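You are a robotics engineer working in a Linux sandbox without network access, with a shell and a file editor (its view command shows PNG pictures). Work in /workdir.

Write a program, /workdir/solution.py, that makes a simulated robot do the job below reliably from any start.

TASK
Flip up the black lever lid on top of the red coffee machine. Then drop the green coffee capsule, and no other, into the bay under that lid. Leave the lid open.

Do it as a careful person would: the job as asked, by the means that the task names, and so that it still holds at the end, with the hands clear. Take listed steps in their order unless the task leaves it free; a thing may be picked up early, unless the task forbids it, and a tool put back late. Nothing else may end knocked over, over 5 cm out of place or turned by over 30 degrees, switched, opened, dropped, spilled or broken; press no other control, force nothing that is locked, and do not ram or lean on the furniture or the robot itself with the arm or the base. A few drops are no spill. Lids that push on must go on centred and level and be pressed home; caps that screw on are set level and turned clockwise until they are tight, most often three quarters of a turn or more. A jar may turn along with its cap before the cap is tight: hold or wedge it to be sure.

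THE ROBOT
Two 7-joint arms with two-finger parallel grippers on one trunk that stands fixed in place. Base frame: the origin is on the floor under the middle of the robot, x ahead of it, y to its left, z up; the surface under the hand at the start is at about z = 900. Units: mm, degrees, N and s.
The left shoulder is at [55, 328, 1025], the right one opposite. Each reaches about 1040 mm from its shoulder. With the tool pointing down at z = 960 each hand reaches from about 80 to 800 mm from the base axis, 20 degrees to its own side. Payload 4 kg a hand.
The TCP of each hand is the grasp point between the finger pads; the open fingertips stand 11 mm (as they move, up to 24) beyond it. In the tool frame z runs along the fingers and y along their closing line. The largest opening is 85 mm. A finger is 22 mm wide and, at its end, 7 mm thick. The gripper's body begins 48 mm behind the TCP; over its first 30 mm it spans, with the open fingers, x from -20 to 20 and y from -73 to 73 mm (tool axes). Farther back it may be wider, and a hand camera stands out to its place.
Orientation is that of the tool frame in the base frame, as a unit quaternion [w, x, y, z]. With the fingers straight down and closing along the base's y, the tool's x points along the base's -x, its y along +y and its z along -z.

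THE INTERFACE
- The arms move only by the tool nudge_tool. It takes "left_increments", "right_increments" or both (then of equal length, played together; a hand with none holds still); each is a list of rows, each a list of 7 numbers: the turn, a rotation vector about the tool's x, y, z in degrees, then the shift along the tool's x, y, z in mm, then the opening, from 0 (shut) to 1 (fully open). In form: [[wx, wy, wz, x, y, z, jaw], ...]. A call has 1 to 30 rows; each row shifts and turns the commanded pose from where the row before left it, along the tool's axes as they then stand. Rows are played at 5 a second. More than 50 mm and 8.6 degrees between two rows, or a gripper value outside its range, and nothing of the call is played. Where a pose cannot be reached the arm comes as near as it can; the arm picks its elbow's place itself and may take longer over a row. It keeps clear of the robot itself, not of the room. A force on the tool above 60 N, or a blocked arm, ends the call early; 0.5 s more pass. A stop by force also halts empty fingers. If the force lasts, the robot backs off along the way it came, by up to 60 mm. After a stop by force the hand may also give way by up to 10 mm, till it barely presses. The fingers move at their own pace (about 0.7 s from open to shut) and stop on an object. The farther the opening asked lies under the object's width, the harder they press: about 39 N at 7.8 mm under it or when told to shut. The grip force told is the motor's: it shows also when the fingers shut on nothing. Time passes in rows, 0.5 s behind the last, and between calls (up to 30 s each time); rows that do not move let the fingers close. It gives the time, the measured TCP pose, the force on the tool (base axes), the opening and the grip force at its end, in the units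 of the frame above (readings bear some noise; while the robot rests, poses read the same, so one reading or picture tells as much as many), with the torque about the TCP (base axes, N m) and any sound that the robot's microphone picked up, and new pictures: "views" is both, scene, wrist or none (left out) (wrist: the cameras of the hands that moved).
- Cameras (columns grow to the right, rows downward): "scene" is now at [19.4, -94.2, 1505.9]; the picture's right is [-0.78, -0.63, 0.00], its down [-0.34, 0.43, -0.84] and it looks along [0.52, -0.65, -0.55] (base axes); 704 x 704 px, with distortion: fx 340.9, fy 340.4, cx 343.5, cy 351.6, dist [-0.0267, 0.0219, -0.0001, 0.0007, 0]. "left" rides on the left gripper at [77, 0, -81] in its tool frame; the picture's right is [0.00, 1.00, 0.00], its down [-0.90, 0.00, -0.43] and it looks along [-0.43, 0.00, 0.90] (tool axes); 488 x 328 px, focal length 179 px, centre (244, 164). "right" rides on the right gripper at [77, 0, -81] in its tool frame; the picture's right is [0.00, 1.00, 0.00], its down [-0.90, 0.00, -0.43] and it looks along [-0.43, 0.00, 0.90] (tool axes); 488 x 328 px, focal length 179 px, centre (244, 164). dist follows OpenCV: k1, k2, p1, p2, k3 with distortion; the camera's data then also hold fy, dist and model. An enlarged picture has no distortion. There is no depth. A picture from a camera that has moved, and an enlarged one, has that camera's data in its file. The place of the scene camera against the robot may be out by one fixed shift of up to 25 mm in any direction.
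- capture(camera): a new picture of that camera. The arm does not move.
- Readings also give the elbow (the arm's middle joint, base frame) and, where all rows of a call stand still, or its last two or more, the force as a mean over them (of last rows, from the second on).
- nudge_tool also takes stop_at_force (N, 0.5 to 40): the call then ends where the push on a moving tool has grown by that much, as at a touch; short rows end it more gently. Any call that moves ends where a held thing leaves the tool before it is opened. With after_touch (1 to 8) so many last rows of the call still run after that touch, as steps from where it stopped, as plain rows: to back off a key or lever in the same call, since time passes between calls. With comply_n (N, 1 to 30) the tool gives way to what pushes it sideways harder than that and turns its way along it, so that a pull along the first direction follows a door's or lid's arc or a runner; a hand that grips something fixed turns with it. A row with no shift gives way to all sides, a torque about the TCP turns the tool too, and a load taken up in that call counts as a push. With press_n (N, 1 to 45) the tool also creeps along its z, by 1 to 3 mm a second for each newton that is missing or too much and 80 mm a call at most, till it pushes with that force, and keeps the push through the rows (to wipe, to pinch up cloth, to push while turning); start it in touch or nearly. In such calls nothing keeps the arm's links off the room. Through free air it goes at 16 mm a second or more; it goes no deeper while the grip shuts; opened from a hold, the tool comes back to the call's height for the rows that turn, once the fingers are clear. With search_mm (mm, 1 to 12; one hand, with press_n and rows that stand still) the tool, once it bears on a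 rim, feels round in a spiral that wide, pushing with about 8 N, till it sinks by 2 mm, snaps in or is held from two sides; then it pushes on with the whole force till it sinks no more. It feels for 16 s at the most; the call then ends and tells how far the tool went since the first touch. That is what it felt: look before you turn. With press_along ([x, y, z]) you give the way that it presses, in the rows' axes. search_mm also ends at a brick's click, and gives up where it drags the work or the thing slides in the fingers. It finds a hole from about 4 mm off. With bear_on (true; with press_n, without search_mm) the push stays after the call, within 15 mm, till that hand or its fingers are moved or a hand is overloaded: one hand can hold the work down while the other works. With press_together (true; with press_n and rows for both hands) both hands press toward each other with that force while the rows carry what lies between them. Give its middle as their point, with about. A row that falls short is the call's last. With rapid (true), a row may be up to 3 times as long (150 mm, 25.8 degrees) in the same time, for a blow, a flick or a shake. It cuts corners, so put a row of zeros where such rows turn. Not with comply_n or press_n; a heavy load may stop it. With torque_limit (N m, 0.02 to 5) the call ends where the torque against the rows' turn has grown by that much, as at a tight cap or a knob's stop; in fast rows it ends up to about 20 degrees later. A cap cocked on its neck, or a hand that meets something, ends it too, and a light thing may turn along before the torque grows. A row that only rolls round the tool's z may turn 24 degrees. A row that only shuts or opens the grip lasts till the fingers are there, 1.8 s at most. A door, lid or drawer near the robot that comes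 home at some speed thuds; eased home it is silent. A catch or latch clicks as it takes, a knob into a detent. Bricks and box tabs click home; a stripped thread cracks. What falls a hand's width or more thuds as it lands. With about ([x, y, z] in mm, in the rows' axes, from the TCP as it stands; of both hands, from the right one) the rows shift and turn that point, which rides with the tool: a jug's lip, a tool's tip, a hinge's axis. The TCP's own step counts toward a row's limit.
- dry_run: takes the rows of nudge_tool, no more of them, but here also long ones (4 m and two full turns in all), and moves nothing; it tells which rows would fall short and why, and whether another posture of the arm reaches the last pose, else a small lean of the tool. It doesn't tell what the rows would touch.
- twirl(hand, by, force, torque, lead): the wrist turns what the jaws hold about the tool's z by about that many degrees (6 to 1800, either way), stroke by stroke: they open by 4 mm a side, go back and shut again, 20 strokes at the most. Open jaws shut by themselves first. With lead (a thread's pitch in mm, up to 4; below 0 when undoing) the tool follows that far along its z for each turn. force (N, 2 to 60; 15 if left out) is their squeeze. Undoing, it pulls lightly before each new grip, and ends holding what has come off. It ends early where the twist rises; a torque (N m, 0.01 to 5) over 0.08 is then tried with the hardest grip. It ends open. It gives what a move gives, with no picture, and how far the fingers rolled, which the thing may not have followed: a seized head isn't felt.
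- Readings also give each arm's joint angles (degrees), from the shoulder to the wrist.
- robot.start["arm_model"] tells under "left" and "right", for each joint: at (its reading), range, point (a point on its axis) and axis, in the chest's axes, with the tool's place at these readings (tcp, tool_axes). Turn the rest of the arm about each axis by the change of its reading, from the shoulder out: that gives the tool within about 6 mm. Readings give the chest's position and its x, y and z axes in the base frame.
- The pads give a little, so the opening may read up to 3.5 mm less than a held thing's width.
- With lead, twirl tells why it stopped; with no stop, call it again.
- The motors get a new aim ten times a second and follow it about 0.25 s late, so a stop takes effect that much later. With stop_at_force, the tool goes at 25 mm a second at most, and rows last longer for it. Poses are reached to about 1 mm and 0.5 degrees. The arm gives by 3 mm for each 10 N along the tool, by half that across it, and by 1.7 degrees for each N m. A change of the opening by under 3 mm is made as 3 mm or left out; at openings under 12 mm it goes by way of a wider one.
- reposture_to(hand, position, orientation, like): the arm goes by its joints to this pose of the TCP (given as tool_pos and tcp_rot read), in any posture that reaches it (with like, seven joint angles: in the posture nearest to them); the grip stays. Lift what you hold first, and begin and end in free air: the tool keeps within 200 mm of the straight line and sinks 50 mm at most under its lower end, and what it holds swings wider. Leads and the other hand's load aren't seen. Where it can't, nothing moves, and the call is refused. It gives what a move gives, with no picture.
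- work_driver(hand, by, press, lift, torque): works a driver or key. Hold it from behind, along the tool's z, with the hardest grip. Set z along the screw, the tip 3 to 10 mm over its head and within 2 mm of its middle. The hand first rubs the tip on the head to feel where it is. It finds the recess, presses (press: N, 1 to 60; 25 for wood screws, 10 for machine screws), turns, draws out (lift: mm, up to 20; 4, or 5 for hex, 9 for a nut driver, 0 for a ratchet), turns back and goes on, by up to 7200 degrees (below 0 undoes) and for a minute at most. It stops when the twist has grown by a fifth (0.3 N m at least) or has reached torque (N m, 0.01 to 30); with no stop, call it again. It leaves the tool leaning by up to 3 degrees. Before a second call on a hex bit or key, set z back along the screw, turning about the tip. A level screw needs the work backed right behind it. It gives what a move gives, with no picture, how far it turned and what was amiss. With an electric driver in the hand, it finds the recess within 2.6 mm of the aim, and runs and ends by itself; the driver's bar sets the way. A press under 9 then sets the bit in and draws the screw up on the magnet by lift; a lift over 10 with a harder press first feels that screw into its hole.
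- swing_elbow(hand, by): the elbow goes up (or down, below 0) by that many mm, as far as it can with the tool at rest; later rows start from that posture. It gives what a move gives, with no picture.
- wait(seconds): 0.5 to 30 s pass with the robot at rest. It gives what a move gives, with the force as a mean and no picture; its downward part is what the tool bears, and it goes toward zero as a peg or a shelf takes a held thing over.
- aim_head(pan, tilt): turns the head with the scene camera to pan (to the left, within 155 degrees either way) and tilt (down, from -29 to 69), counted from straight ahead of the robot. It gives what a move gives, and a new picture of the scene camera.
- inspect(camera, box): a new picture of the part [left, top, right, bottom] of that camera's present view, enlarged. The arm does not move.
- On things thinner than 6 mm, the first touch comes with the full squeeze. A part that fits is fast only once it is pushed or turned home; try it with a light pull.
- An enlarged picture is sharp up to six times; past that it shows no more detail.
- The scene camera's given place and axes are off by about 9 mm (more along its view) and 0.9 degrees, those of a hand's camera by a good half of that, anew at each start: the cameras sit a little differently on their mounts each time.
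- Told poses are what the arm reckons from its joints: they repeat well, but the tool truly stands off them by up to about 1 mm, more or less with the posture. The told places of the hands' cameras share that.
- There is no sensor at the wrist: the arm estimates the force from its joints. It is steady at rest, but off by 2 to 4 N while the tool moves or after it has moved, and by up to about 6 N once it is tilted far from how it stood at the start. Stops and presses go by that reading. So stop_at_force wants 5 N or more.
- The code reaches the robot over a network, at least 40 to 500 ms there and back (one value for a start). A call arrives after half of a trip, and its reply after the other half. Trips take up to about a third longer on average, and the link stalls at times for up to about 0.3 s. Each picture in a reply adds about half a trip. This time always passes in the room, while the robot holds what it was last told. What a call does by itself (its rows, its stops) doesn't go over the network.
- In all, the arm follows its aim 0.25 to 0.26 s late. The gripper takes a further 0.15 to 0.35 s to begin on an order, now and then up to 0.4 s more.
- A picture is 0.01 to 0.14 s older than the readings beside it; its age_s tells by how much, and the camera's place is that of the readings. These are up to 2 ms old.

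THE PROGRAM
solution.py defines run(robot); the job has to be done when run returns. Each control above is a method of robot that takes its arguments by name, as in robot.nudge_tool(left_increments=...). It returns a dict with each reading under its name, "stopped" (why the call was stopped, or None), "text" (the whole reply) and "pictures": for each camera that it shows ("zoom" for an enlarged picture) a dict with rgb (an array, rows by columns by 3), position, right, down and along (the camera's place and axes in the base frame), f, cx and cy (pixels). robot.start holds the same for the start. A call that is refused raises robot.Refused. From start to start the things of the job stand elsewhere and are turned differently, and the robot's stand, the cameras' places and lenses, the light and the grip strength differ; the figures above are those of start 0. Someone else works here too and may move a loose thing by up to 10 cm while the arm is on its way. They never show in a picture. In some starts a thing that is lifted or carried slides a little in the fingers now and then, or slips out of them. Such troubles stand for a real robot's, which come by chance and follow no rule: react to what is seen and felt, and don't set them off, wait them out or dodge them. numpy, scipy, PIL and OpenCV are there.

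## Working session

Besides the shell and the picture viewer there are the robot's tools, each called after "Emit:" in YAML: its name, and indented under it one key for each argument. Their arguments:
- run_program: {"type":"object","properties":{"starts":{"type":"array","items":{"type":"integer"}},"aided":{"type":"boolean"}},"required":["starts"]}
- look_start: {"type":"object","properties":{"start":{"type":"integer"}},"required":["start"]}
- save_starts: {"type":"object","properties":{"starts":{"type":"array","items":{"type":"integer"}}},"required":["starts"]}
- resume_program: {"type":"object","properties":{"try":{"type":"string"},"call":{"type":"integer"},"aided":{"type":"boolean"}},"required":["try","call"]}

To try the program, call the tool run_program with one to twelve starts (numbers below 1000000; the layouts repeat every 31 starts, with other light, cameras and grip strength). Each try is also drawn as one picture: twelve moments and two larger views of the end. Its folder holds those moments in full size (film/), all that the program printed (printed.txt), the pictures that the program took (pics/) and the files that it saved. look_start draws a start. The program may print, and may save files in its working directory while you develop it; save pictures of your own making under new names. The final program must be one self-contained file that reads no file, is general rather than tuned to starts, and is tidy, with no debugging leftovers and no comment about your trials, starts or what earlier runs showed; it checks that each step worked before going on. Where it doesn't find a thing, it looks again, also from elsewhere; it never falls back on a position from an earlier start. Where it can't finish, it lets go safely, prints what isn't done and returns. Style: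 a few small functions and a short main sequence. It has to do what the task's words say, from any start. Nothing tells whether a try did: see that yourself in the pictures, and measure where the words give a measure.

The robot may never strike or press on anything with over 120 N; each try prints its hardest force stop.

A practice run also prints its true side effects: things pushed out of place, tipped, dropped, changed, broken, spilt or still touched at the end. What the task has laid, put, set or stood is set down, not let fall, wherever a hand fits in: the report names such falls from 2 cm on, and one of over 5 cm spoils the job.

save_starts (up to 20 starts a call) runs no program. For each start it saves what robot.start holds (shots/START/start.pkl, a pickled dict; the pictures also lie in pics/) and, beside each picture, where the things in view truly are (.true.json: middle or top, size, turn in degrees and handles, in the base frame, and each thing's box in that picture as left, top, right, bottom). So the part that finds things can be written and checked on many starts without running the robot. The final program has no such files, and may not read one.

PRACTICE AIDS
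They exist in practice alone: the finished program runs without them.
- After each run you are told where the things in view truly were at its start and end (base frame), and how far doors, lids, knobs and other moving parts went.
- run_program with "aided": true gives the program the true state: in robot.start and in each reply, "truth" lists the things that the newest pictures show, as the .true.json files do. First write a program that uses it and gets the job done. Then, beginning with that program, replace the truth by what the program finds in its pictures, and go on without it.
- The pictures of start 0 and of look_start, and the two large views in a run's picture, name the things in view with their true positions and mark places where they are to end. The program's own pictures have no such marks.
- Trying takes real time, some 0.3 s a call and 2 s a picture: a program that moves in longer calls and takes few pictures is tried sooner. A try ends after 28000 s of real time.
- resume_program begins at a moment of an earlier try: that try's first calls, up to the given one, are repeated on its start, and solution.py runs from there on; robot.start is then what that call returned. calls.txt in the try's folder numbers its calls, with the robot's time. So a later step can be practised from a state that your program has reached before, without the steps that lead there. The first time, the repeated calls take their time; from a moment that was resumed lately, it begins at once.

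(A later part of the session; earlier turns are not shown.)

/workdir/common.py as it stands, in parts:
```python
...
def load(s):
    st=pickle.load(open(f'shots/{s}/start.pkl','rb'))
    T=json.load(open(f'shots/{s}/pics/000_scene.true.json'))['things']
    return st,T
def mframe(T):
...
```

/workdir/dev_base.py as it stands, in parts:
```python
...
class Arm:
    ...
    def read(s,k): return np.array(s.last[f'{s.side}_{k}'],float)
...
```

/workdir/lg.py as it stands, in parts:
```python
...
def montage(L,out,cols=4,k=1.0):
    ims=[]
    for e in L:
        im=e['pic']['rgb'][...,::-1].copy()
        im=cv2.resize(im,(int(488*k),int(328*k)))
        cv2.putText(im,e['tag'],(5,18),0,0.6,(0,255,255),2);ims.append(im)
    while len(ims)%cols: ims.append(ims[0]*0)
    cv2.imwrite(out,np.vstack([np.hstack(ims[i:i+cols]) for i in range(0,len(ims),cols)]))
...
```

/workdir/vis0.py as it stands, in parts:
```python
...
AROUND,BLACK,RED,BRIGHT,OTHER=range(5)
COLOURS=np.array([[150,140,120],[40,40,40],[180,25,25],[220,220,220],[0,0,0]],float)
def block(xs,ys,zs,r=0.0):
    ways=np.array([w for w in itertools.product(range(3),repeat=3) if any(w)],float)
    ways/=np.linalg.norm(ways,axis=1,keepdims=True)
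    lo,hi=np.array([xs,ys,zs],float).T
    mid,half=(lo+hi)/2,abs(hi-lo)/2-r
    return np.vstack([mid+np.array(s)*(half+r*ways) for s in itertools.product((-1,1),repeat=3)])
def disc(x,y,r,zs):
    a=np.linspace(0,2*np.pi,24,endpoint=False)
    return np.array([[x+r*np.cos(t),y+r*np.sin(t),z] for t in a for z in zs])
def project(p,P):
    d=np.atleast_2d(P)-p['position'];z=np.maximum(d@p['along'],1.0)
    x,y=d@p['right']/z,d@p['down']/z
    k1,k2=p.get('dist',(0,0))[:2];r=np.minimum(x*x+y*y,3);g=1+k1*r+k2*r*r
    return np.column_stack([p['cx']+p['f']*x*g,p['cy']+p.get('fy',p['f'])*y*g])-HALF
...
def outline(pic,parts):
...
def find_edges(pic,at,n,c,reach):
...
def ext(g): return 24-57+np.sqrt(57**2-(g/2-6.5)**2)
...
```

Emit:
run_program:
  starts: [20,17,4,21,12]
  aided: true

```text
start 20: the program ran to its end; ended at 63 s after 49 calls; force stops 0; side effects: none; picture: runs/015_start20/film.png
truly, at the start (base frame, mm): capsule lid middle [169.0, 887.0, 1142.0], turned to -0.0 degrees (shut 0.0, open 95.0); coffee capsule middle [577.0, 535.0, 913.0], turned -49.0 degrees; capsule bay top [177.0, 907.0, 1108.0], turned -23.0 degrees; capsule coffee machine middle [209.0, 984.0, 1019.0], turned -23.0 degrees; oven temperature dial middle [-83.0, 587.0, 785.0], turned to 0.0 degrees (shut 0.0, open 300.0); coffee machine power key middle [262.0, 1008.0, 1110.0], slid to -0.0 (shut 0.0, open 3.0); front right hob knob middle [-132.0, 530.0, 783.0], turned to 0.0 degrees (shut 0.0, open 270.0)
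truly, at the end (base frame, mm): capsule lid middle [183.0, 920.0, 1201.0], turned to 61.7 degrees (shut 0.0, open 95.0); coffee capsule middle [179.0, 910.0, 1121.0], turned -29.0 degrees; capsule bay top [177.0, 907.0, 1108.0], turned -23.0 degrees; coffee machine lungo key middle [248.0, 973.0, 1110.0], slid to -0.0 (shut 0.0, open 3.0); coffee machine espresso key middle [174.0, 1004.0, 1110.0], slid to -0.0 (shut 0.0, open 3.0); capsule coffee machine middle [209.0, 984.0, 1019.0], turned -23.0 degrees
truly, parts that move: capsule lid turns from 0 (shut) to 95 (open) degrees: -0 at the start, -0 to 61.7 on the way, 61.7 at the end; oven temperature dial turns from 0 (shut) to 300 (open) degrees: 0 at the start, 0 to 0 on the way, 0 at the end; coffee machine power key slides from 0 (shut) to 3 (open) mm: -0 at the start, -0 to -0 on the way, -0 at the end; front right hob knob turns from 0 (shut) to 270 (open) degrees: 0 at the start, 0 to 0 on the way, 0 at the end; coffee machine lungo key slides from 0 (shut) to 3 (open) mm: -0 at the start, -0 to -0 on the way, -0 at the end; coffee machine espresso key slides from 0 (shut) to 3 (open) mm: -0 at the start, -0 to -0 on the way, -0 at the end
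repo [-110.  -34.    2.  114.  -37.   59.   48.] [ 135.  110. 1375.] 9.3
travel [-163.  -78.  -50.  119.  -60.   36.  -37.] [ 452.  199. 1105.] 14.8
move err [0.1 0.6 5.6] q [-172.   -64.2  -73.8  119.9  -78.3    9.9    6.4] t 22.2
pried 6.0 45.6
arc [-175.  -51.  -80.  104.   -2.   14.  -61.] [ 388.  292. 1285.] 27.0
travel [-68. -17.  15. 110. -11.  34.  18.] [   9.  216. 1427.] 31.2
open 54.1
pick heading 0
travel [-127.  -44.  -86.   90.  -16.   50.  -37.] [ 232.   86. 1322.] 36.7
pregrasp [-129.  -53.  -96.  105.  -26.   32.  -39.] [ 267.   58. 1271.] 39.3
cap moved [ 0.  0. 13.]
grip 32.4 40.7
lifted 32.4 [577.0, 535.0, 1113.0] 1
travel [-78. -29.   2. 126.  -1.  22.   2.] [  10.  131. 1392.] 49.9
above (array([1.000e+00, 6.700e+01, 1.159e+03]), 12, array(32.4))
down (array([  -3.,   65., 1138.]), 12, array(32.4))
down [-84.   4.  -5. 113. -19.   2.  20.] [  57.  355. 1445.] 55.2
done (array([   0.,   70., 1121.]), 0, array(84.8)) 61.7

start 17: the program ran to its end; ended at 80 s after 49 calls; force stops 0; side effects: none; picture: runs/015_start17/film.png
truly, at the start (base frame, mm): capsule lid middle [391.0, -842.0, 1142.0], turned to -0.0 degrees (shut 0.0, open 95.0); back right hob knob middle [443.0, -313.0, 783.0], turned to 0.0 degrees (shut 0.0, open 270.0); front right hob knob middle [436.0, -378.0, 783.0], turned to 0.0 degrees (shut 0.0, open 270.0); oven temperature dial middle [429.0, -453.0, 785.0], turned to 0.0 degrees (shut 0.0, open 300.0); back left hob knob middle [465.0, -104.0, 783.0], turned to 0.0 degrees (shut 0.0, open 270.0)
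truly, at the end (base frame, mm): capsule lid middle [407.0, -916.0, 1209.0], turned to 95.0 degrees (shut 0.0, open 95.0); coffee capsule middle [397.0, -860.0, 1121.0], turned 124.0 degrees; capsule bay top [396.0, -864.0, 1108.0], turned -168.0 degrees; coffee machine lungo key middle [375.0, -958.0, 1110.0], slid to -0.0 (shut 0.0, open 3.0); coffee machine espresso key middle [454.0, -942.0, 1110.0], slid to -0.0 (shut 0.0, open 3.0); capsule coffee machine middle [413.0, -946.0, 1019.0], turned -168.0 degrees; coffee machine power key middle [383.0, -996.0, 1110.0], slid to -0.0 (shut 0.0, open 3.0)
truly, parts that move: capsule lid turns from 0 (shut) to 95 (open) degrees: -0 at the start, -0 to 95 on the way, 95 at the end; back right hob knob turns from 0 (shut) to 270 (open) degrees: 0 at the start, 0 to 0 on the way, 0 at the end; front right hob knob turns from 0 (shut) to 270 (open) degrees: 0 at the start, 0 to 0 on the way, 0 at the end; oven temperature dial turns from 0 (shut) to 300 (open) degrees: 0 at the start, 0 to 0 on the way, 0 at the end; back left hob knob turns from 0 (shut) to 270 (open) degrees: 0 at the start, 0 to 0 on the way, 0 at the end; coffee machine power key slides from 0 (shut) to 3 (open) mm: -0 at the start, -0 to -0 on the way, -0 at the end; coffee machine lungo key slides from 0 (shut) to 3 (open) mm: -0 at the start, -0 to -0 on the way, -0 at the end; coffee machine espresso key slides from 0 (shut) to 3 (open) mm: -0 at the start, -0 to -0 on the way, -0 at the end
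repo [-44. -23. -15. 109.  33.  53. -51.] [ -65. -218. 1411.] 13.2
travel [  0. -15.  92. 128.  88. -50. -10.] [ -42. -342. 1433.] 20.3
move err [ 0.2 -1.1  5.4] q [ 39.5 -32.  106.2 125.5  58.5 -29.8  -1.9] t 28.5
pried 5.7 45.6
arc [ 51. -62.  76.  95.  73.  21.  -2.] [-162. -622. 1231.] 36.4
travel [-10. -10.  23. 104.  46.  44. -55.] [  -7. -324. 1440.] 41.4
open 95.0
pick heading 60
travel [ 12. -79.  30. 112.  36.  86.   8.] [-342. -425. 1107.] 47.9
pregrasp [ 10. -98.  39. 130.  48.  83.  10.] [-350. -409.  971.] 50.2
cap moved [ 0.  0. 13.]
grip 31.2 36.6
lifted 31.2 [112.0, -610.0, 1114.0] 0
travel [-12. -28.  25. 123.  56.  30. -53.] [-128. -294. 1399.] 63.4
above (array([-1.000e+00,  6.800e+01,  1.155e+03]), 13, array(31.2))
down (array([-1.000e+00,  6.900e+01,  1.135e+03]), 13, array(31.2))
down [ 90. -10. 148. 107.  52.   4. -47.] [  78. -397. 1440.] 70.7
done (array([  -2.,   63., 1121.]), 0, array(85.2)) 95.0

start 4: the program ran to its end; ended at 67 s after 49 calls; force stops 0; side effects: none; picture: runs/015_start4/film.png
truly, at the start (base frame, mm): capsule lid middle [897.0, -147.0, 1142.0], turned to -0.0 degrees (shut 0.0, open 95.0); coffee capsule middle [372.0, -361.0, 913.0], turned 157.0 degrees; back left hob knob middle [360.0, 364.0, 783.0], turned to 0.0 degrees (shut 0.0, open 270.0); front left hob knob middle [313.0, 409.0, 783.0], turned to 0.0 degrees (shut 0.0, open 270.0); oven function dial middle [255.0, 464.0, 785.0], turned to 0.0 degrees (shut 0.0, open 180.0); coffee capsule middle [666.0, -480.0, 917.0], turned -44.0 degrees; back right hob knob middle [511.0, 218.0, 783.0], turned to 0.0 degrees (shut 0.0, open 270.0); coffee capsule middle [694.0, -451.0, 917.0], turned -44.0 degrees; capsule box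 middle [694.0, -479.0, 942.0], turned 46.0 degrees; coffee capsule middle [695.0, -507.0, 917.0], turned -44.0 degrees; front right hob knob middle [558.0, 173.0, 783.0], turned to 0.0 degrees (shut 0.0, open 270.0); coffee capsule middle [722.0, -478.0, 917.0], turned -44.0 degrees
truly, at the end (base frame, mm): capsule lid middle [964.0, -180.0, 1209.0], turned to 95.0 degrees (shut 0.0, open 95.0); coffee capsule middle [921.0, -156.0, 1121.0], turned -132.0 degrees; capsule bay top [917.0, -157.0, 1108.0], turned -116.0 degrees; back left hob knob middle [360.0, 364.0, 783.0], turned to 0.0 degrees (shut 0.0, open 270.0); front left hob knob middle [313.0, 409.0, 783.0], turned to 0.0 degrees (shut 0.0, open 270.0); coffee machine lungo key middle [979.0, -231.0, 1110.0], slid to -0.0 (shut 0.0, open 3.0); coffee machine espresso key middle [1014.0, -159.0, 1110.0], slid to -0.0 (shut 0.0, open 3.0); oven function dial middle [255.0, 464.0, 785.0], turned to 0.0 degrees (shut 0.0, open 180.0); back right hob knob middle [511.0, 218.0, 783.0], turned to 0.0 degrees (shut 0.0, open 270.0); capsule coffee machine middle [992.0, -193.0, 1019.0], turned -116.0 degrees; coffee machine power key middle [1013.0, -248.0, 1110.0], slid to -0.0 (shut 0.0, open 3.0); front right hob knob middle [558.0, 173.0, 783.0], turned to 0.0 degrees (shut 0.0, open 270.0)
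truly, parts that move: capsule lid turns from 0 (shut) to 95 (open) degrees: -0 at the start, -0 to 95 on the way, 95 at the end; back left hob knob turns from 0 (shut) to 270 (open) degrees: 0 at the start, 0 to 0 on the way, 0 at the end; front left hob knob turns from 0 (shut) to 270 (open) degrees: 0 at the start, 0 to 0 on the way, 0 at the end; oven function dial turns from 0 (shut) to 180 (open) degrees: 0 at the start, 0 to 0 on the way, 0 at the end; back right hob knob turns from 0 (shut) to 270 (open) degrees: 0 at the start, 0 to 0 on the way, 0 at the end; front right hob knob turns from 0 (shut) to 270 (open) degrees: 0 at the start, 0 to 0 on the way, 0 at the end; coffee machine power key slides from 0 (shut) to 3 (open) mm: -0 at the start, -0 to -0 on the way, -0 at the end; coffee machine lungo key slides from 0 (shut) to 3 (open) mm: -0 at the start, -0 to -0 on the way, -0 at the end
repo [ 70.  23.  48.  70.  19.  50. -46.] [ 124. -172. 1410.] 10.5
travel [ 27.  21.  30. 105.  41. -34.  -3.] [ 200. -266. 1416.] 15.7
move err [0.  0.2 4.9] q [ 19.7  34.9  18.6  90.   32.3 -30.5 -24.7] t 22.1
pried 5.9 45.6
arc [  3.  43.   4.  54.  99. -19. -87.] [ 349. -320. 1331.] 29.6
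travel [ 24.  32. -10.  52.  44.  55. -50.] [ 268. -242. 1380.] 34.3
open 95.0
pick heading -45
travel [  45.    3.   -0.  107.   44.   95. -122.] [  80. -318. 1445.] 39.4
pregrasp [  45.   16.   -1.  124.   45.   74. -143.] [ 146. -252. 1429.] 41.4
cap moved [ 0.  0. 13.]
grip 32.4 35.7
lifted 32.4 [373.0, -362.0, 1112.0] 0
travel [ -7.  14. -24.  92.  30.  15. -26.] [ 156. -347. 1434.] 52.7
above (array([1.000e+00, 6.700e+01, 1.159e+03]), 14, array(31.2))
down (array([   0.,   66., 1136.]), 14, array(31.2))
down [  3.  43. -21.  54.  32.  24. -20.] [ 348. -323. 1332.] 58.5
done (array([  -3.,   70., 1121.]), 0, array(85.2)) 95.0

start 21: the program ran to its end; ended at 69 s after 49 calls; force stops 0; side effects: none; picture: runs/015_start21/film.png
truly, at the start (base frame, mm): capsule lid middle [872.0, -256.0, 1142.0], turned to -0.0 degrees (shut 0.0, open 95.0); coffee capsule middle [634.0, -336.0, 913.0], turned -137.0 degrees; back left hob knob middle [398.0, 314.0, 783.0], turned to 0.0 degrees (shut 0.0, open 270.0); front left hob knob middle [356.0, 364.0, 783.0], turned to 0.0 degrees (shut 0.0, open 270.0); oven function dial middle [305.0, 426.0, 785.0], turned to 0.0 degrees (shut 0.0, open 180.0); coffee capsule middle [604.0, -559.0, 917.0], turned -50.0 degrees; coffee capsule middle [635.0, -534.0, 917.0], turned -50.0 degrees; capsule box middle [632.0, -562.0, 942.0], turned 40.0 degrees; back right hob knob middle [531.0, 152.0, 783.0], turned to 0.0 degrees (shut 0.0, open 270.0)
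truly, at the end (base frame, mm): capsule lid middle [935.0, -296.0, 1209.0], turned to 94.9 degrees (shut 0.0, open 95.0); coffee capsule middle [892.0, -267.0, 1121.0], turned -112.0 degrees; capsule bay top [891.0, -268.0, 1108.0], turned -122.0 degrees; coffee machine lungo key middle [943.0, -349.0, 1110.0], slid to -0.0 (shut 0.0, open 3.0); coffee machine espresso key middle [986.0, -281.0, 1110.0], slid to -0.0 (shut 0.0, open 3.0); coffee machine power key middle [975.0, -369.0, 1110.0], slid to -0.0 (shut 0.0, open 3.0); capsule coffee machine middle [961.0, -313.0, 1019.0], turned -122.0 degrees; back left hob knob middle [398.0, 314.0, 783.0], turned to 0.0 degrees (shut 0.0, open 270.0); front left hob knob middle [356.0, 364.0, 783.0], turned to 0.0 degrees (shut 0.0, open 270.0); oven function dial middle [305.0, 426.0, 785.0], turned to 0.0 degrees (shut 0.0, open 180.0); water tank middle [1071.0, -383.0, 1015.0], turned -50.0 degrees; wooden spoon middle [1184.0, -133.0, 1049.0], turned -2.0 degrees; serving spoon middle [1181.0, -94.0, 1049.0], turned -80.0 degrees; back right hob knob middle [531.0, 152.0, 783.0], turned to 0.0 degrees (shut 0.0, open 270.0)
truly, parts that move: capsule lid turns from 0 (shut) to 95 (open) degrees: -0 at the start, -0 to 94.9 on the way, 94.9 at the end; back left hob knob turns from 0 (shut) to 270 (open) degrees: 0 at the start, 0 to 0 on the way, 0 at the end; front left hob knob turns from 0 (shut) to 270 (open) degrees: 0 at the start, 0 to 0 on the way, 0 at the end; oven function dial turns from 0 (shut) to 180 (open) degrees: 0 at the start, 0 to 0 on the way, 0 at the end; back right hob knob turns from 0 (shut) to 270 (open) degrees: 0 at the start, 0 to 0 on the way, 0 at the end; coffee machine power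 key slides from 0 (shut) to 3 (open) mm: -0 at the start, -0 to -0 on the way, -0 at the end; coffee machine lungo key slides from 0 (shut) to 3 (open) mm: -0 at the start, -0 to -0 on the way, -0 at the end; coffee machine espresso key slides from 0 (shut) to 3 (open) mm: -0 at the start, -0 to -0 on the way, -0 at the end
repo [ 65.  16.  40.  78.  32.  52. -55.] [ 116. -225. 1428.] 10.4
travel [ 43.  22.  61. 113.  46. -44. -14.] [ 186. -226. 1413.] 16.8
move err [ 0.  -4.9  7.7] q [ 28.8  34.8  45.   98.9  38.1 -42.  -40.4] t 25.4
pried 7.3 35.9
arc [ 13.  40.  38.  67.  71. -34. -76.] [ 330. -277. 1343.] 32.9
travel [  59.   53.  106.   65.  116.  -62. -175.] [ 248.  -46. 1273.] 38.7
open 94.9
pick heading 0
travel [  73.   57.  118.  100.  122.  -58. -171.] [ 176.    7. 1248.] 42.5
pregrasp [  74.   66.  104.  116.  104.  -42. -162.] [ 181.   36. 1193.] 44.6
cap moved [ 0.  0. 13.]
grip 31.7 42.7
lifted 31.7 [633.0, -337.0, 1114.0] 0
travel [  70.   25.   94.  101.  103.  -36. -118.] [ 133. -161. 1404.] 54.9
above (array([   0.,   67., 1158.]), 12, array(31.7))
down (array([1.000e+00, 6.600e+01, 1.139e+03]), 12, array(31.7))
down [  36.   48.   72.   68.   92.  -42. -131.] [ 325. -152. 1299.] 61.1
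done (array([  -2.,   68., 1121.]), 0, array(85.3)) 94.9
move err [143.2 -69.8 -15.2] q [  40.7   62.6  124.1   50.4   88.1  -82.3 -175.6] t 68.7

start 12: the program ran to its end; ended at 75 s after 49 calls; force stops 0; side effects: none; picture: runs/015_start12/film.png
truly, at the start (base frame, mm): capsule lid middle [887.0, -133.0, 1142.0], turned to -0.0 degrees (shut 0.0, open 95.0); coffee capsule middle [359.0, -465.0, 913.0], turned 136.0 degrees; coffee capsule middle [669.0, -473.0, 917.0], turned -42.0 degrees; coffee capsule middle [696.0, -444.0, 917.0], turned -42.0 degrees; capsule box middle [698.0, -472.0, 942.0], turned 48.0 degrees; coffee capsule middle [699.0, -500.0, 917.0], turned -42.0 degrees; coffee capsule middle [726.0, -470.0, 917.0], turned -42.0 degrees; back left hob knob middle [331.0, 358.0, 783.0], turned to 0.0 degrees (shut 0.0, open 270.0); front left hob knob middle [282.0, 401.0, 783.0], turned to 0.0 degrees (shut 0.0, open 270.0); back right hob knob middle [488.0, 218.0, 783.0], turned to 0.0 degrees (shut 0.0, open 270.0); oven function dial middle [222.0, 454.0, 785.0], turned to 0.0 degrees (shut 0.0, open 180.0); kitchen roll middle [740.0, -643.0, 1045.0], turned -42.0 degrees; front right hob knob middle [536.0, 175.0, 783.0], turned to 0.0 degrees (shut 0.0, open 270.0); beige pot middle [874.0, -522.0, 1003.0], turned -42.0 degrees
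truly, at the end (base frame, mm): capsule lid middle [956.0, -163.0, 1209.0], turned to 95.0 degrees (shut 0.0, open 95.0); coffee capsule middle [914.0, -140.0, 1121.0], turned -142.0 degrees; capsule bay top [908.0, -141.0, 1108.0], turned -114.0 degrees; back left hob knob middle [331.0, 358.0, 783.0], turned to 0.0 degrees (shut 0.0, open 270.0); coffee machine lungo key middle [972.0, -213.0, 1110.0], slid to -0.0 (shut 0.0, open 3.0); front left hob knob middle [282.0, 401.0, 783.0], turned to 0.0 degrees (shut 0.0, open 270.0); coffee machine espresso key middle [1004.0, -140.0, 1110.0], slid to -0.0 (shut 0.0, open 3.0); back right hob knob middle [488.0, 218.0, 783.0], turned to 0.0 degrees (shut 0.0, open 270.0); capsule coffee machine middle [984.0, -175.0, 1019.0], turned -114.0 degrees; oven function dial middle [222.0, 454.0, 785.0], turned to 0.0 degrees (shut 0.0, open 180.0); coffee machine power key middle [1007.0, -229.0, 1110.0], slid to -0.0 (shut 0.0, open 3.0); front right hob knob middle [536.0, 175.0, 783.0], turned to 0.0 degrees (shut 0.0, open 270.0)
truly, parts that move: capsule lid turns from 0 (shut) to 95 (open) degrees: -0 at the start, -0 to 95 on the way, 95 at the end; back left hob knob turns from 0 (shut) to 270 (open) degrees: 0 at the start, 0 to 0 on the way, 0 at the end; front left hob knob turns from 0 (shut) to 270 (open) degrees: 0 at the start, 0 to 0 on the way, 0 at the end; back right hob knob turns from 0 (shut) to 270 (open) degrees: 0 at the start, 0 to 0 on the way, 0 at the end; oven function dial turns from 0 (shut) to 180 (open) degrees: 0 at the start, 0 to 0 on the way, 0 at the end; front right hob knob turns from 0 (shut) to 270 (open) degrees: 0 at the start, 0 to 0 on the way, 0 at the end; coffee machine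 power key slides from 0 (shut) to 3 (open) mm: -0 at the start, -0 to -0 on the way, -0 at the end; coffee machine lungo key slides from 0 (shut) to 3 (open) mm: -0 at the start, -0 to -0 on the way, -0 at the end
repo [ 69.  20.  41.  73.  25.  50. -49.] [ 120. -195. 1419.] 8.1
travel [ 30.  21.  34. 106.  44. -37.  -7.] [ 198. -258. 1416.] 14.8
move err [0.5 0.6 6.2] q [ 21.4  34.7  21.6  90.6  38.1 -33.4 -30.7] t 22.4
pried 6.1 45.6
arc [  8.  43.  14.  55.  90. -25. -84.] [ 346. -297. 1332.] 30.2
travel [  57.   63.  123.   57.   94.  -76. -175.] [ 279.  -22. 1211.] 36.8
open 95.0
pick heading -60
travel [  50.   83.  161.  110.  134.  -97. -173.] [ 340.  -19. 1077.] 42.5
pregrasp [  51.  104.  157.  127.  126.  -99. -175.] [331. -25. 921.] 44.8
cap moved [ 0.  0. 13.]
grip 31.6 42.7
lifted 31.6 [358.0, -465.0, 1113.0] 1
travel [  55.   68.  131.   95.   65.  -92. -129.] [ 299.  -20. 1180.] 58.9
above (array([-1.000e+00,  6.700e+01,  1.158e+03]), 12, array(31.6))
down (array([1.000e+00, 6.800e+01, 1.139e+03]), 12, array(31.6))
down [  38.   73.  119.   57.   57.  -70. -149.] [ 388.  -93. 1142.] 66.0
move err [ 9.6 -7.2 -4.2] q [  44.4   60.8  114.3   44.    90.6  -74.4 -175.4] t 71.8
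done (array([  -4.,   72., 1121.]), 0, array(85.2)) 95.0
```

```bash
cd /workdir; python - <<'E'
import pickle,lg
L=[]
for s in (21,4,12,20,17):
    X=pickle.load(open(f'runs/015_start{s}/log.pkl','rb'))
    L+=[e for e in X if e['tag'] in('far','prepry','pried','open')]
    print(s,[(e['tag'],e['g']) for e in X if e['tag'] in('prepry','pried')])
lg.montage(L,'m.png')
E
grep -n "" runs/015_start21/calls.txt | sed -n 8,20p | cut -c1-260
```

```text
21 [('prepry', 45.2), ('pried', 35.9)]
4 [('prepry', 45.2), ('pried', 45.6)]
12 [('prepry', 45.2), ('pried', 45.6)]
20 [('prepry', 45.2), ('pried', 45.6)]
17 [('prepry', 45.2), ('pried', 45.6)]
8:8 13.7 s dry_run
9:9 16.8 s nudge_tool
10:10 18.8 s nudge_tool
11:11 19.0 s capture
12:12 19.3 s inspect
13:13 21.9 s nudge_tool
14:14 25.4 s nudge_tool
15:15 25.6 s capture
16:16 32.9 s nudge_tool
17:17 34.4 s nudge_tool
18:18 34.6 s dry_run
19:19 38.7 s nudge_tool
20:20 38.9 s capture
```

View /workdir/m.png

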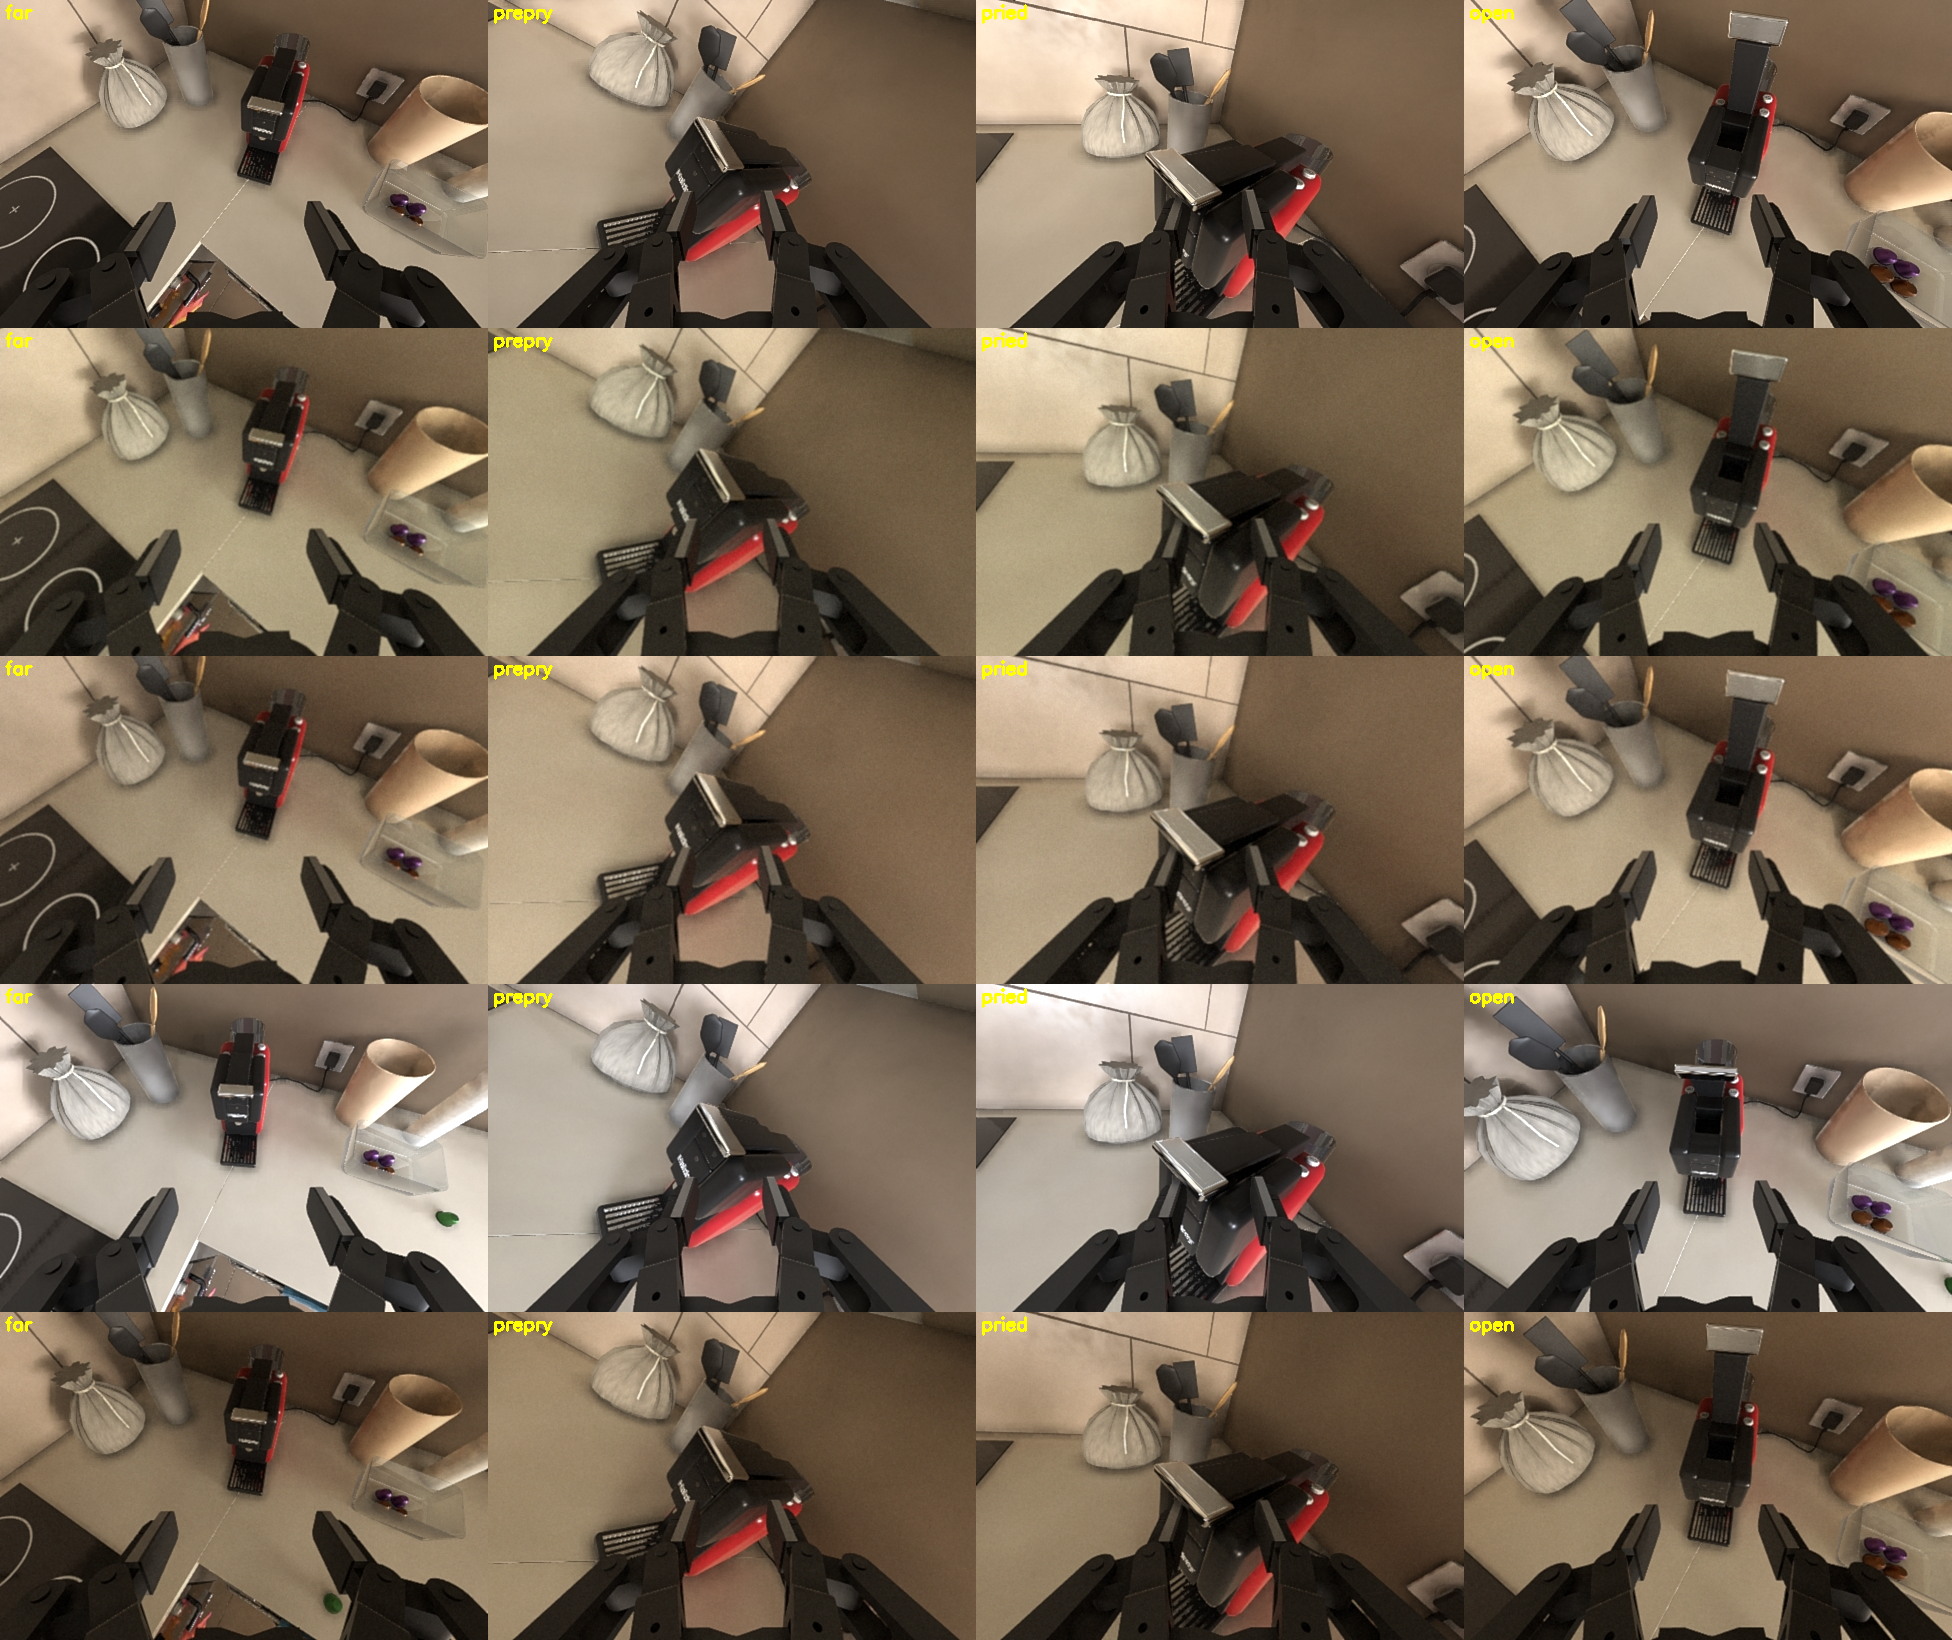

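```bash
cd /workdir; python - <<'E'
import pickle,cv2,numpy as np
X={e['tag']:e for e in pickle.load(open('runs/015_start21/log.pkl','rb'))}
ims=[cv2.resize((255*(X[t]['pic']['rgb'][...,::-1]/255.)**0.6).astype(np.uint8),None,fx=2,fy=2,interpolation=cv2.INTER_CUBIC) for t in('fing','lookz','prepryz','nearz')]
cv2.imwrite('m.png',np.vstack([np.hstack(ims[:2]),np.hstack(ims[2:])]))
print({k:v for k,v in X['fing']['pic'].items() if k!='rgb'});print({k:v for k,v in X['far']['pic'].items() if k!='rgb'})
E
```

```text
{'position': array([ 620. , -138. , 1359.7]), 'right': array([-0.2424, -0.9702,  0.003 ]), 'down': array([-0.8453,  0.2097, -0.4913]), 'along': array([ 0.476 , -0.1216, -0.871 ]), 'f': 357.3, 'cx': 244.0, 'cy': 0.0, 'age_s': 0.02}
{'position': array([ 620. , -137.9, 1359.7]), 'right': array([-0.2422, -0.9702,  0.0032]), 'down': array([-0.8454,  0.2094, -0.4913]), 'along': array([ 0.476 , -0.1218, -0.871 ]), 'f': 178.6, 'cx': 244.0, 'cy': 164.0, 'age_s': 0.02}
```

View /workdir/m.png

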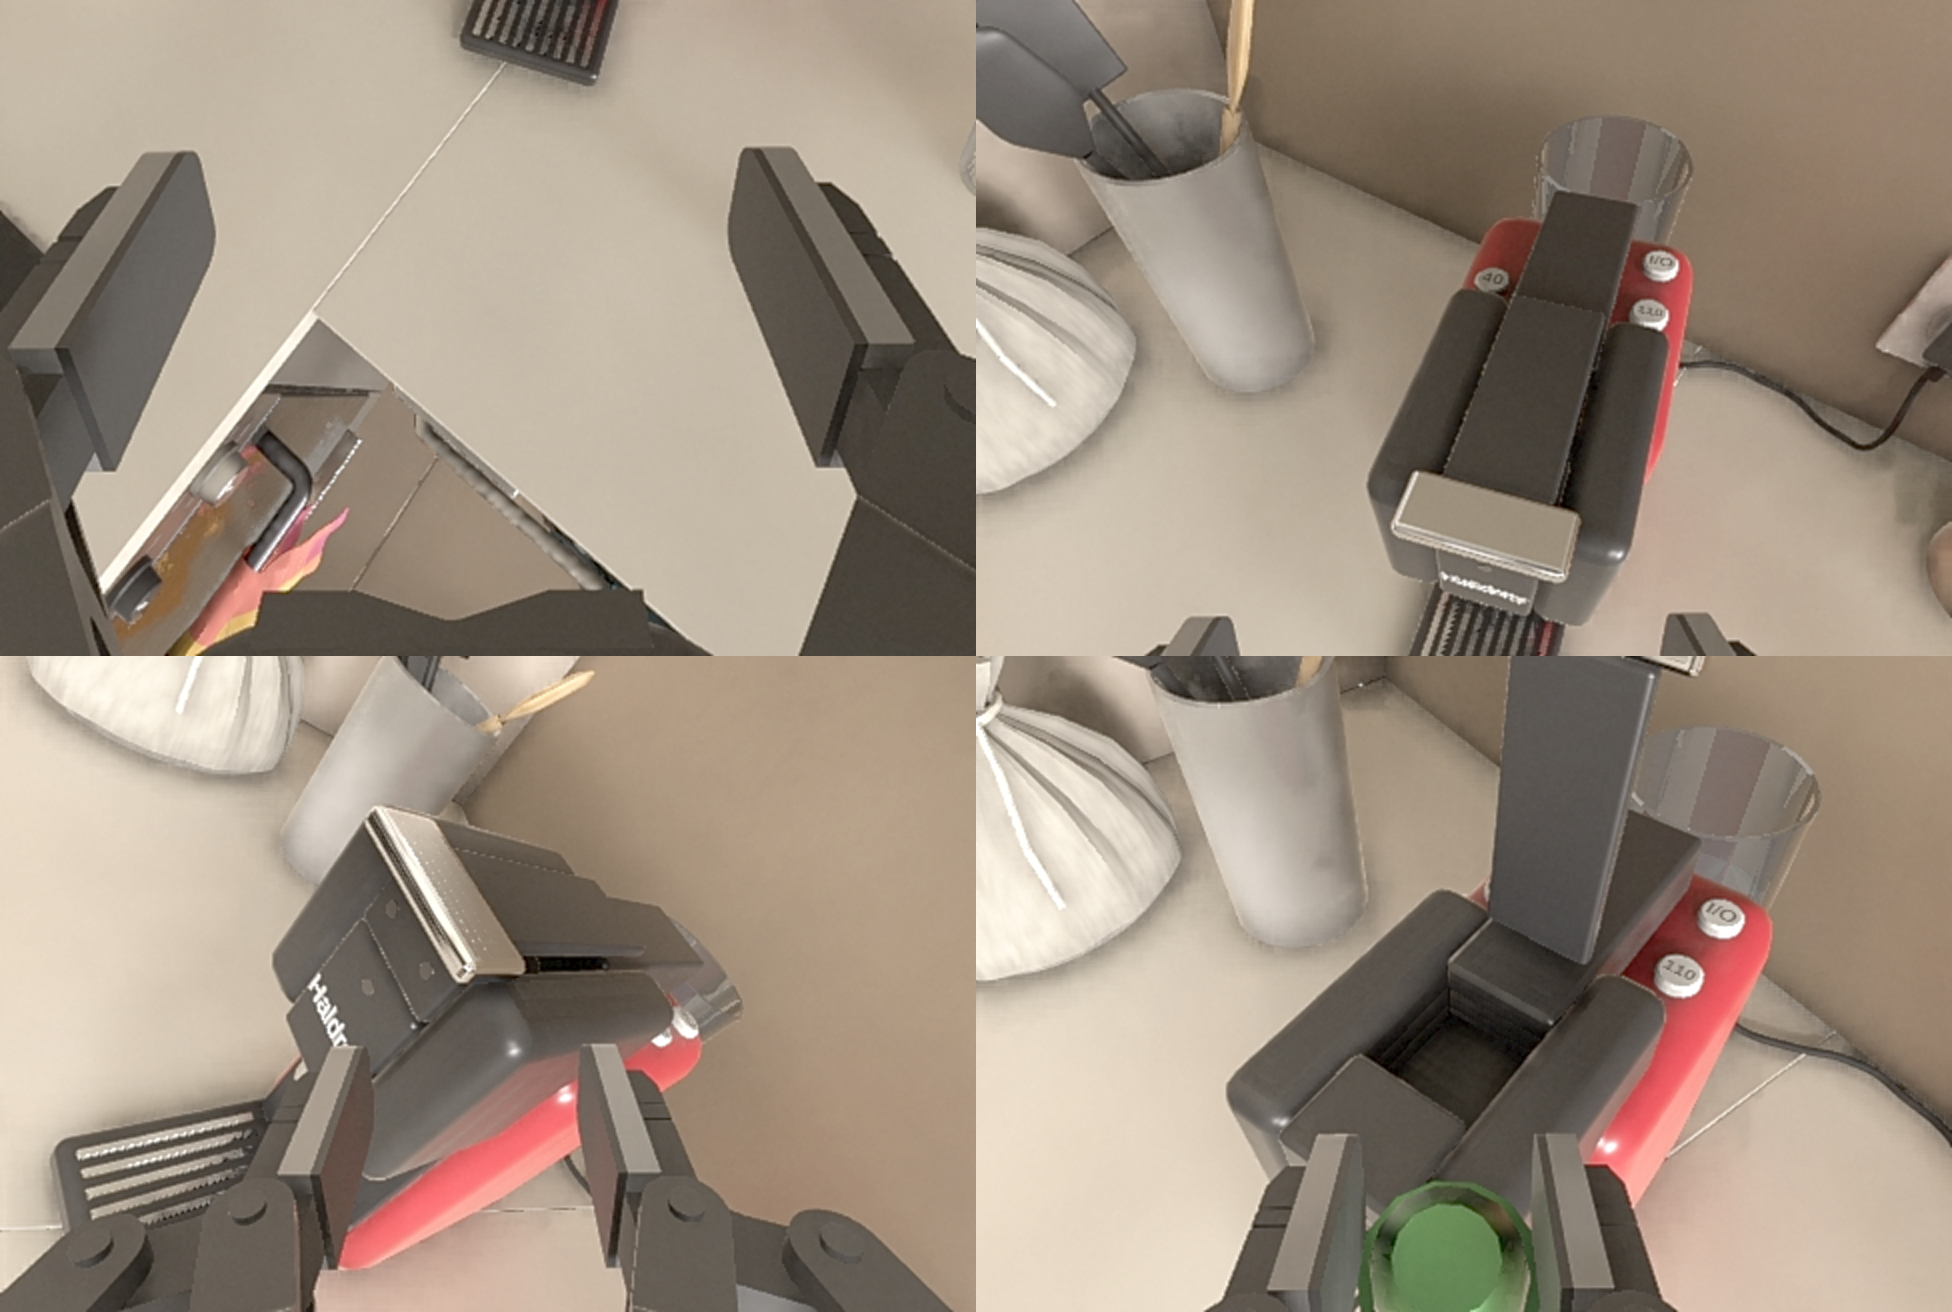

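```bash
cd /workdir; cat > gfit.py <<'E'
from vis0 import *
from common import mframe,load
import pickle,sys,json,functools
from scipy.sparse import lil_matrix
np.set_printoptions(precision=1,suppress=True,linewidth=170)
D=dict(bw=62,by0=62,by1=215,bz=208,br=16,kx=40,ky=157,ky2=193,kr=9,kz=213,sw=21,sy=203,sz=236,cw=52,cy0=6,cy1=132,cz0=152,cz1=238,cr=8,
 tw=50,ty0=-32,tz=24,tr=6,fw=46,hw=30,hy0=-11,hy1=12,hz0=239,hz1=247,hr=2.5,lw=20,lz0=238,lz1=245,my0=4,mz0=160,
 e85=0,e65=0,e45=0,e32=0,c=2.5,fx=11,th=7,gap=0)
try: D.update(json.load(open('dims.json')))
except Exception: pass
def mparts(d,lid):
    g=type('D',(),d)
    turn=Rot.from_euler('x',-lid,degrees=True).as_matrix();H=np.array([0,113,241.])
    sw=lambda P:(P-H)@turn.T+H
    return [(OTHER,disc(0,262,46,(0,215))),
     (RED,block((-g.bw,g.bw),(g.by0,g.by1),(0,g.bz),g.br)),
     (BRIGHT,disc(g.kx,g.ky2,g.kr,(g.bz,g.kz))),(BRIGHT,disc(g.kx,g.ky,g.kr,(g.bz,g.kz))),(BRIGHT,disc(-g.kx,g.ky,g.kr,(g.bz,g.kz))),
     (BLACK,block((-g.sw,g.sw),(110,g.sy),(g.bz-2,g.sz),2)),
     (BLACK,block((-g.fw,g.fw),(g.by0-1,g.by0),(10,g.bz-10))),
     (BLACK,block((-g.tw,g.tw),(g.ty0,g.by0),(0,g.tz),g.tr)),
     (BLACK,block((-g.cw,g.cw),(g.cy0,g.cy1),(g.bz-g.cr,g.cz1),g.cr)),
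     (BLACK,block((-g.cw,g.cw),(g.cy0,g.by0+g.cr),(g.cz0,g.cz1),g.cr)),
     (BLACK,block((-21,21),(g.my0,g.by0),(g.mz0,236),1)),
     (BLACK,sw(block((-g.lw,g.lw),(10,115),(g.lz0,g.lz1),2))),
     (BRIGHT,sw(block((-g.hw,g.hw),(g.hy0,g.hy1),(g.hz0,g.hz1),g.hr)))]
def fparts(d,gp):
    g=type('D',(),d);tip=ext(gp)+np.interp(gp,[32,45,65,85],[g.e32,g.e45,g.e65,g.e85]);h=gp/2+g.gap;P=[]
    for s in(-1,1):
        pad=np.array([[x*g.fx,s*y,z] for y in(h,h+g.th) for x,z in[(-1,tip-37),(1,tip-37)]+[(u,tip-g.c*u*u) for u in np.linspace(-1,1,7)]])
        P+=[(OTHER,block((-9,9),(s*(h+6),s*(h+19)),(tip-60,tip-5))),(BLACK,pad),(OTHER,block((-20,20),(s*(h-8),s*(h+22)),(tip-90,tip-36))),(OTHER,block((-20,20),(s*h,s*(h+50)),(-70,tip-48)))]
    return P
def campose(p,c):
    A=np.column_stack([p['right'],p['down'],p['along']]);B=A@Rot.from_rotvec(c[3:],degrees=True).as_matrix()
    return {**p,'position':p['position']+A@c[:3],'right':B[:,0],'down':B[:,1],'along':B[:,2]}
RUNS=['014_start3','014_start1','015_start20','015_start17','015_start4','015_start21','015_start12','013_start0']
TAGS=('far','fing','look','lookz','prepry','prepryz','open','near','nearz','done','donez','stand','fing45')
def scene(d,v,x):
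    R,o=v['frame'];R=R@Rot.from_euler('z',x[9],degrees=True).as_matrix();o=o+[0,0,900]+x[6:9]
    lid=v['lid']+(x[10] if v['lid']>50 else 0)
    return [(k,P@R.T+o) for k,P in mparts(d,lid)]+[(k,P@v['rot'].T+v['pos']) for k,P in fparts(d,v['g'])]
def views():
    V=[]
    for r,run in enumerate(RUNS):
        F=mframe(load(int(run.split('start')[1]))[1])
        for e in pickle.load(open(f'runs/{run}/log.pkl','rb')):
            lid=[t['now'] for t in e['truth'] if t['name']=='capsule lid']
            if e['tag'] in TAGS and (lid or e['tag'].startswith('fing')):
                lid=lid[0] if lid else 0
                if 1<lid<90: continue
                V.append({**e,'run':r,'frame':F,'lid':lid})
    return V
SIG=np.array([6,6,6,.6,.6,.6,.7,.7,.5,.2,.5])
def observe(d,v,x,reach):
    p=campose(v['pic'],x[:6]);parts=scene(d,v,x)
    i,a,b,t,at,n,c=outline(p,parts);e,ok=find_edges(p,at,n,c,reach)
    off=np.r_[0,np.cumsum([len(P) for _,P in parts])]
    return (off[i]+a)[ok],(off[i]+b)[ok],t[ok,None],e[ok],n[ok]
def resid(d,v,x,ob):
    a,b,t,e,n=ob;P=np.vstack([q for _,q in scene(d,v,x)])
    return ((project(campose(v['pic'],x[:6]),P[a]*(1-t)+P[b]*t)-e)*n).sum(1)
if __name__=='__main__':
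    V=views();names=list(D);d0=np.array([D[k] for k in names],float);d=d0.copy();nd=len(d)
    try: X=np.load('X.npy')
    except Exception: X=np.zeros((len(RUNS),11))
    for reach,dims in eval(sys.argv[1]):
        dd=dict(zip(names,d));N=nd+X.size;H=np.zeros((N,N));g=np.zeros(N);tot=[]
        for v in V:
            x=X[v['run']];k=v['pic']['f']/179;ob=observe(dd,v,x,int(reach*k**0.7+.5));r=resid(dd,v,x,ob);tot.append(r)
            J=[(resid({**dd,n:dd[n]+.1},v,x,ob)-r)/.1 if dims else r*0 for n in names]+[(resid(dd,v,x+.01*e,ob)-r)/.01 for e in np.eye(11)]
            J=np.array(J).T;w=1/(1+(r/(reach/4))**2);idx=np.r_[:nd,nd+11*v['run']+np.arange(11)]
            H[np.ix_(idx,idx)]+=J.T@(J*w[:,None]);g[idx]+=J.T@(w*r)
        pw=np.r_[np.full(nd,1/5.),np.tile(1/SIG,len(RUNS))]**2*9;cur=np.r_[d-d0,X.ravel()]
        st=-np.linalg.solve(H+np.diag(pw),g+pw*cur);d+=st[:nd];X+=st[nd:].reshape(X.shape)
        tot=np.concatenate(tot);print(reach,len(tot),np.median(abs(tot)).round(2),np.mean(abs(tot)<1).round(2),flush=True)
    dd={k:round(float(x),1) for k,x in zip(names,d)};print(dd);print(X.round(2));json.dump(dd,open('dims.json','w'));np.save('X.npy',X)
E
python - <<'E'
s=open('/workdir/vis0.py').read()
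s=s.replace('''def block(xs,ys,zs,r=0.0):
    ways=np.array([w for w in itertools.product(range(3),repeat=3) if any(w)],float)
    ways/=np.linalg.norm(ways,axis=1,keepdims=True)
''','''ways=np.array([w for w in itertools.product(range(3),repeat=3) if any(w)],float)
ways/=np.linalg.norm(ways,axis=1,keepdims=True)
SIGNS=np.array(list(itertools.product((-1,1),repeat=3)))
def block(xs,ys,zs,r=0.0):
''').replace("return np.vstack([mid+np.array(s)*(half+r*ways) for s in itertools.product((-1,1),repeat=3)])","return (mid+SIGNS[:,None]*(half+r*(ways if r else ways[:1]))).reshape(-1,3)")
s=s.replace("return np.array([[x+r*np.cos(t),y+r*np.sin(t),z] for t in a for z in zs])","return np.vstack([np.column_stack([x+r*np.cos(a),y+r*np.sin(a),a*0+z]) for z in zs])")
open('/workdir/vis0.py','w').write(s)
E
rm -f dims.json X.npy; time python gfit.py "[(14,0),(14,0),(10,0),(10,0),(6,0),(6,0),(6,1),(4,1),(4,1),(3,1),(3,1),(3,1)]"
```

```text
14 21689 3.31 0.18
14 21465 1.81 0.3
10 21336 1.46 0.36
10 21307 1.41 0.37
6 21195 1.28 0.41
6 21204 1.26 0.41
6 21156 1.22 0.43
4 21494 0.5 0.74
4 21724 0.43 0.78
3 21727 0.4 0.81
3 21751 0.39 0.82
3 21809 0.38 0.82
{'bw': 61.1, 'by0': 76.2, 'by1': 224.3, 'bz': 207.1, 'br': 17.6, 'kx': 41.0, 'ky': 156.0, 'ky2': 194.3, 'kr': 8.7, 'kz': 211.7, 'sw': 20.8, 'sy': 202.9, 'sz': 236.2, 'cw': 50.3, 'cy0': 7.9, 'cy1': 128.9, 'cz0': 149.1, 'cz1': 237.9, 'cr': 11.1, 'tw': 49.1, 'ty0': -30.9, 'tz': 19.2, 'tr': 5.0, 'fw': 43.8, 'hw': 29.7, 'hy0': -6.3, 'hy1': 16.2, 'hz0': 238.1, 'hz1': 247.2, 'hr': 2.2, 'lw': 19.3, 'lz0': 238.2, 'lz1': 244.5, 'my0': 6.1, 'mz0': 154.1, 'e85': -1.6, 'e65': -1.5, 'e45': -1.2, 'e32': 0.0, 'c': 1.5, 'fx': 10.1, 'th': 7.5, 'gap': -0.1}
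[[-0.4 -1.8  6.5  0.   0.4 -0.4  0.  -0.6 -0.1 -0.2  0.1]
 [-1.4  0.8  1.   0.1  0.4  0.1 -0.  -0.1  0.1  0.1 -0.2]
 [ 1.4 -1.7 -2.2  0.4  0.   0.2 -0.6 -0.3 -0.2  0.   0. ]
 [-1.4  2.6  3.3  0.5  0.2 -0.1 -0.5 -0.1 -0.1 -0.1 -0.2]
 [-0.6 -0.5 -4.9  0.5  0.3  0.3 -0.4  0.4 -0.9  0.1  0.2]
 [ 3.2 -1.2 -1.  -0.3 -0.1  0.4 -0.   0.2  0.7  0.2 -0.1]
 [ 4.1 -2.  -4.1 -0.6 -0.1  0.3  0.2  1.1 -0.  -0.1 -0.2]
 [-0.7  3.6  2.9  0.   0.1  0.3 -0.2 -0.2  0.   0.1  0.1]]
real	0m48.419s
user	1m23.020s
sys	0m1.914s
```

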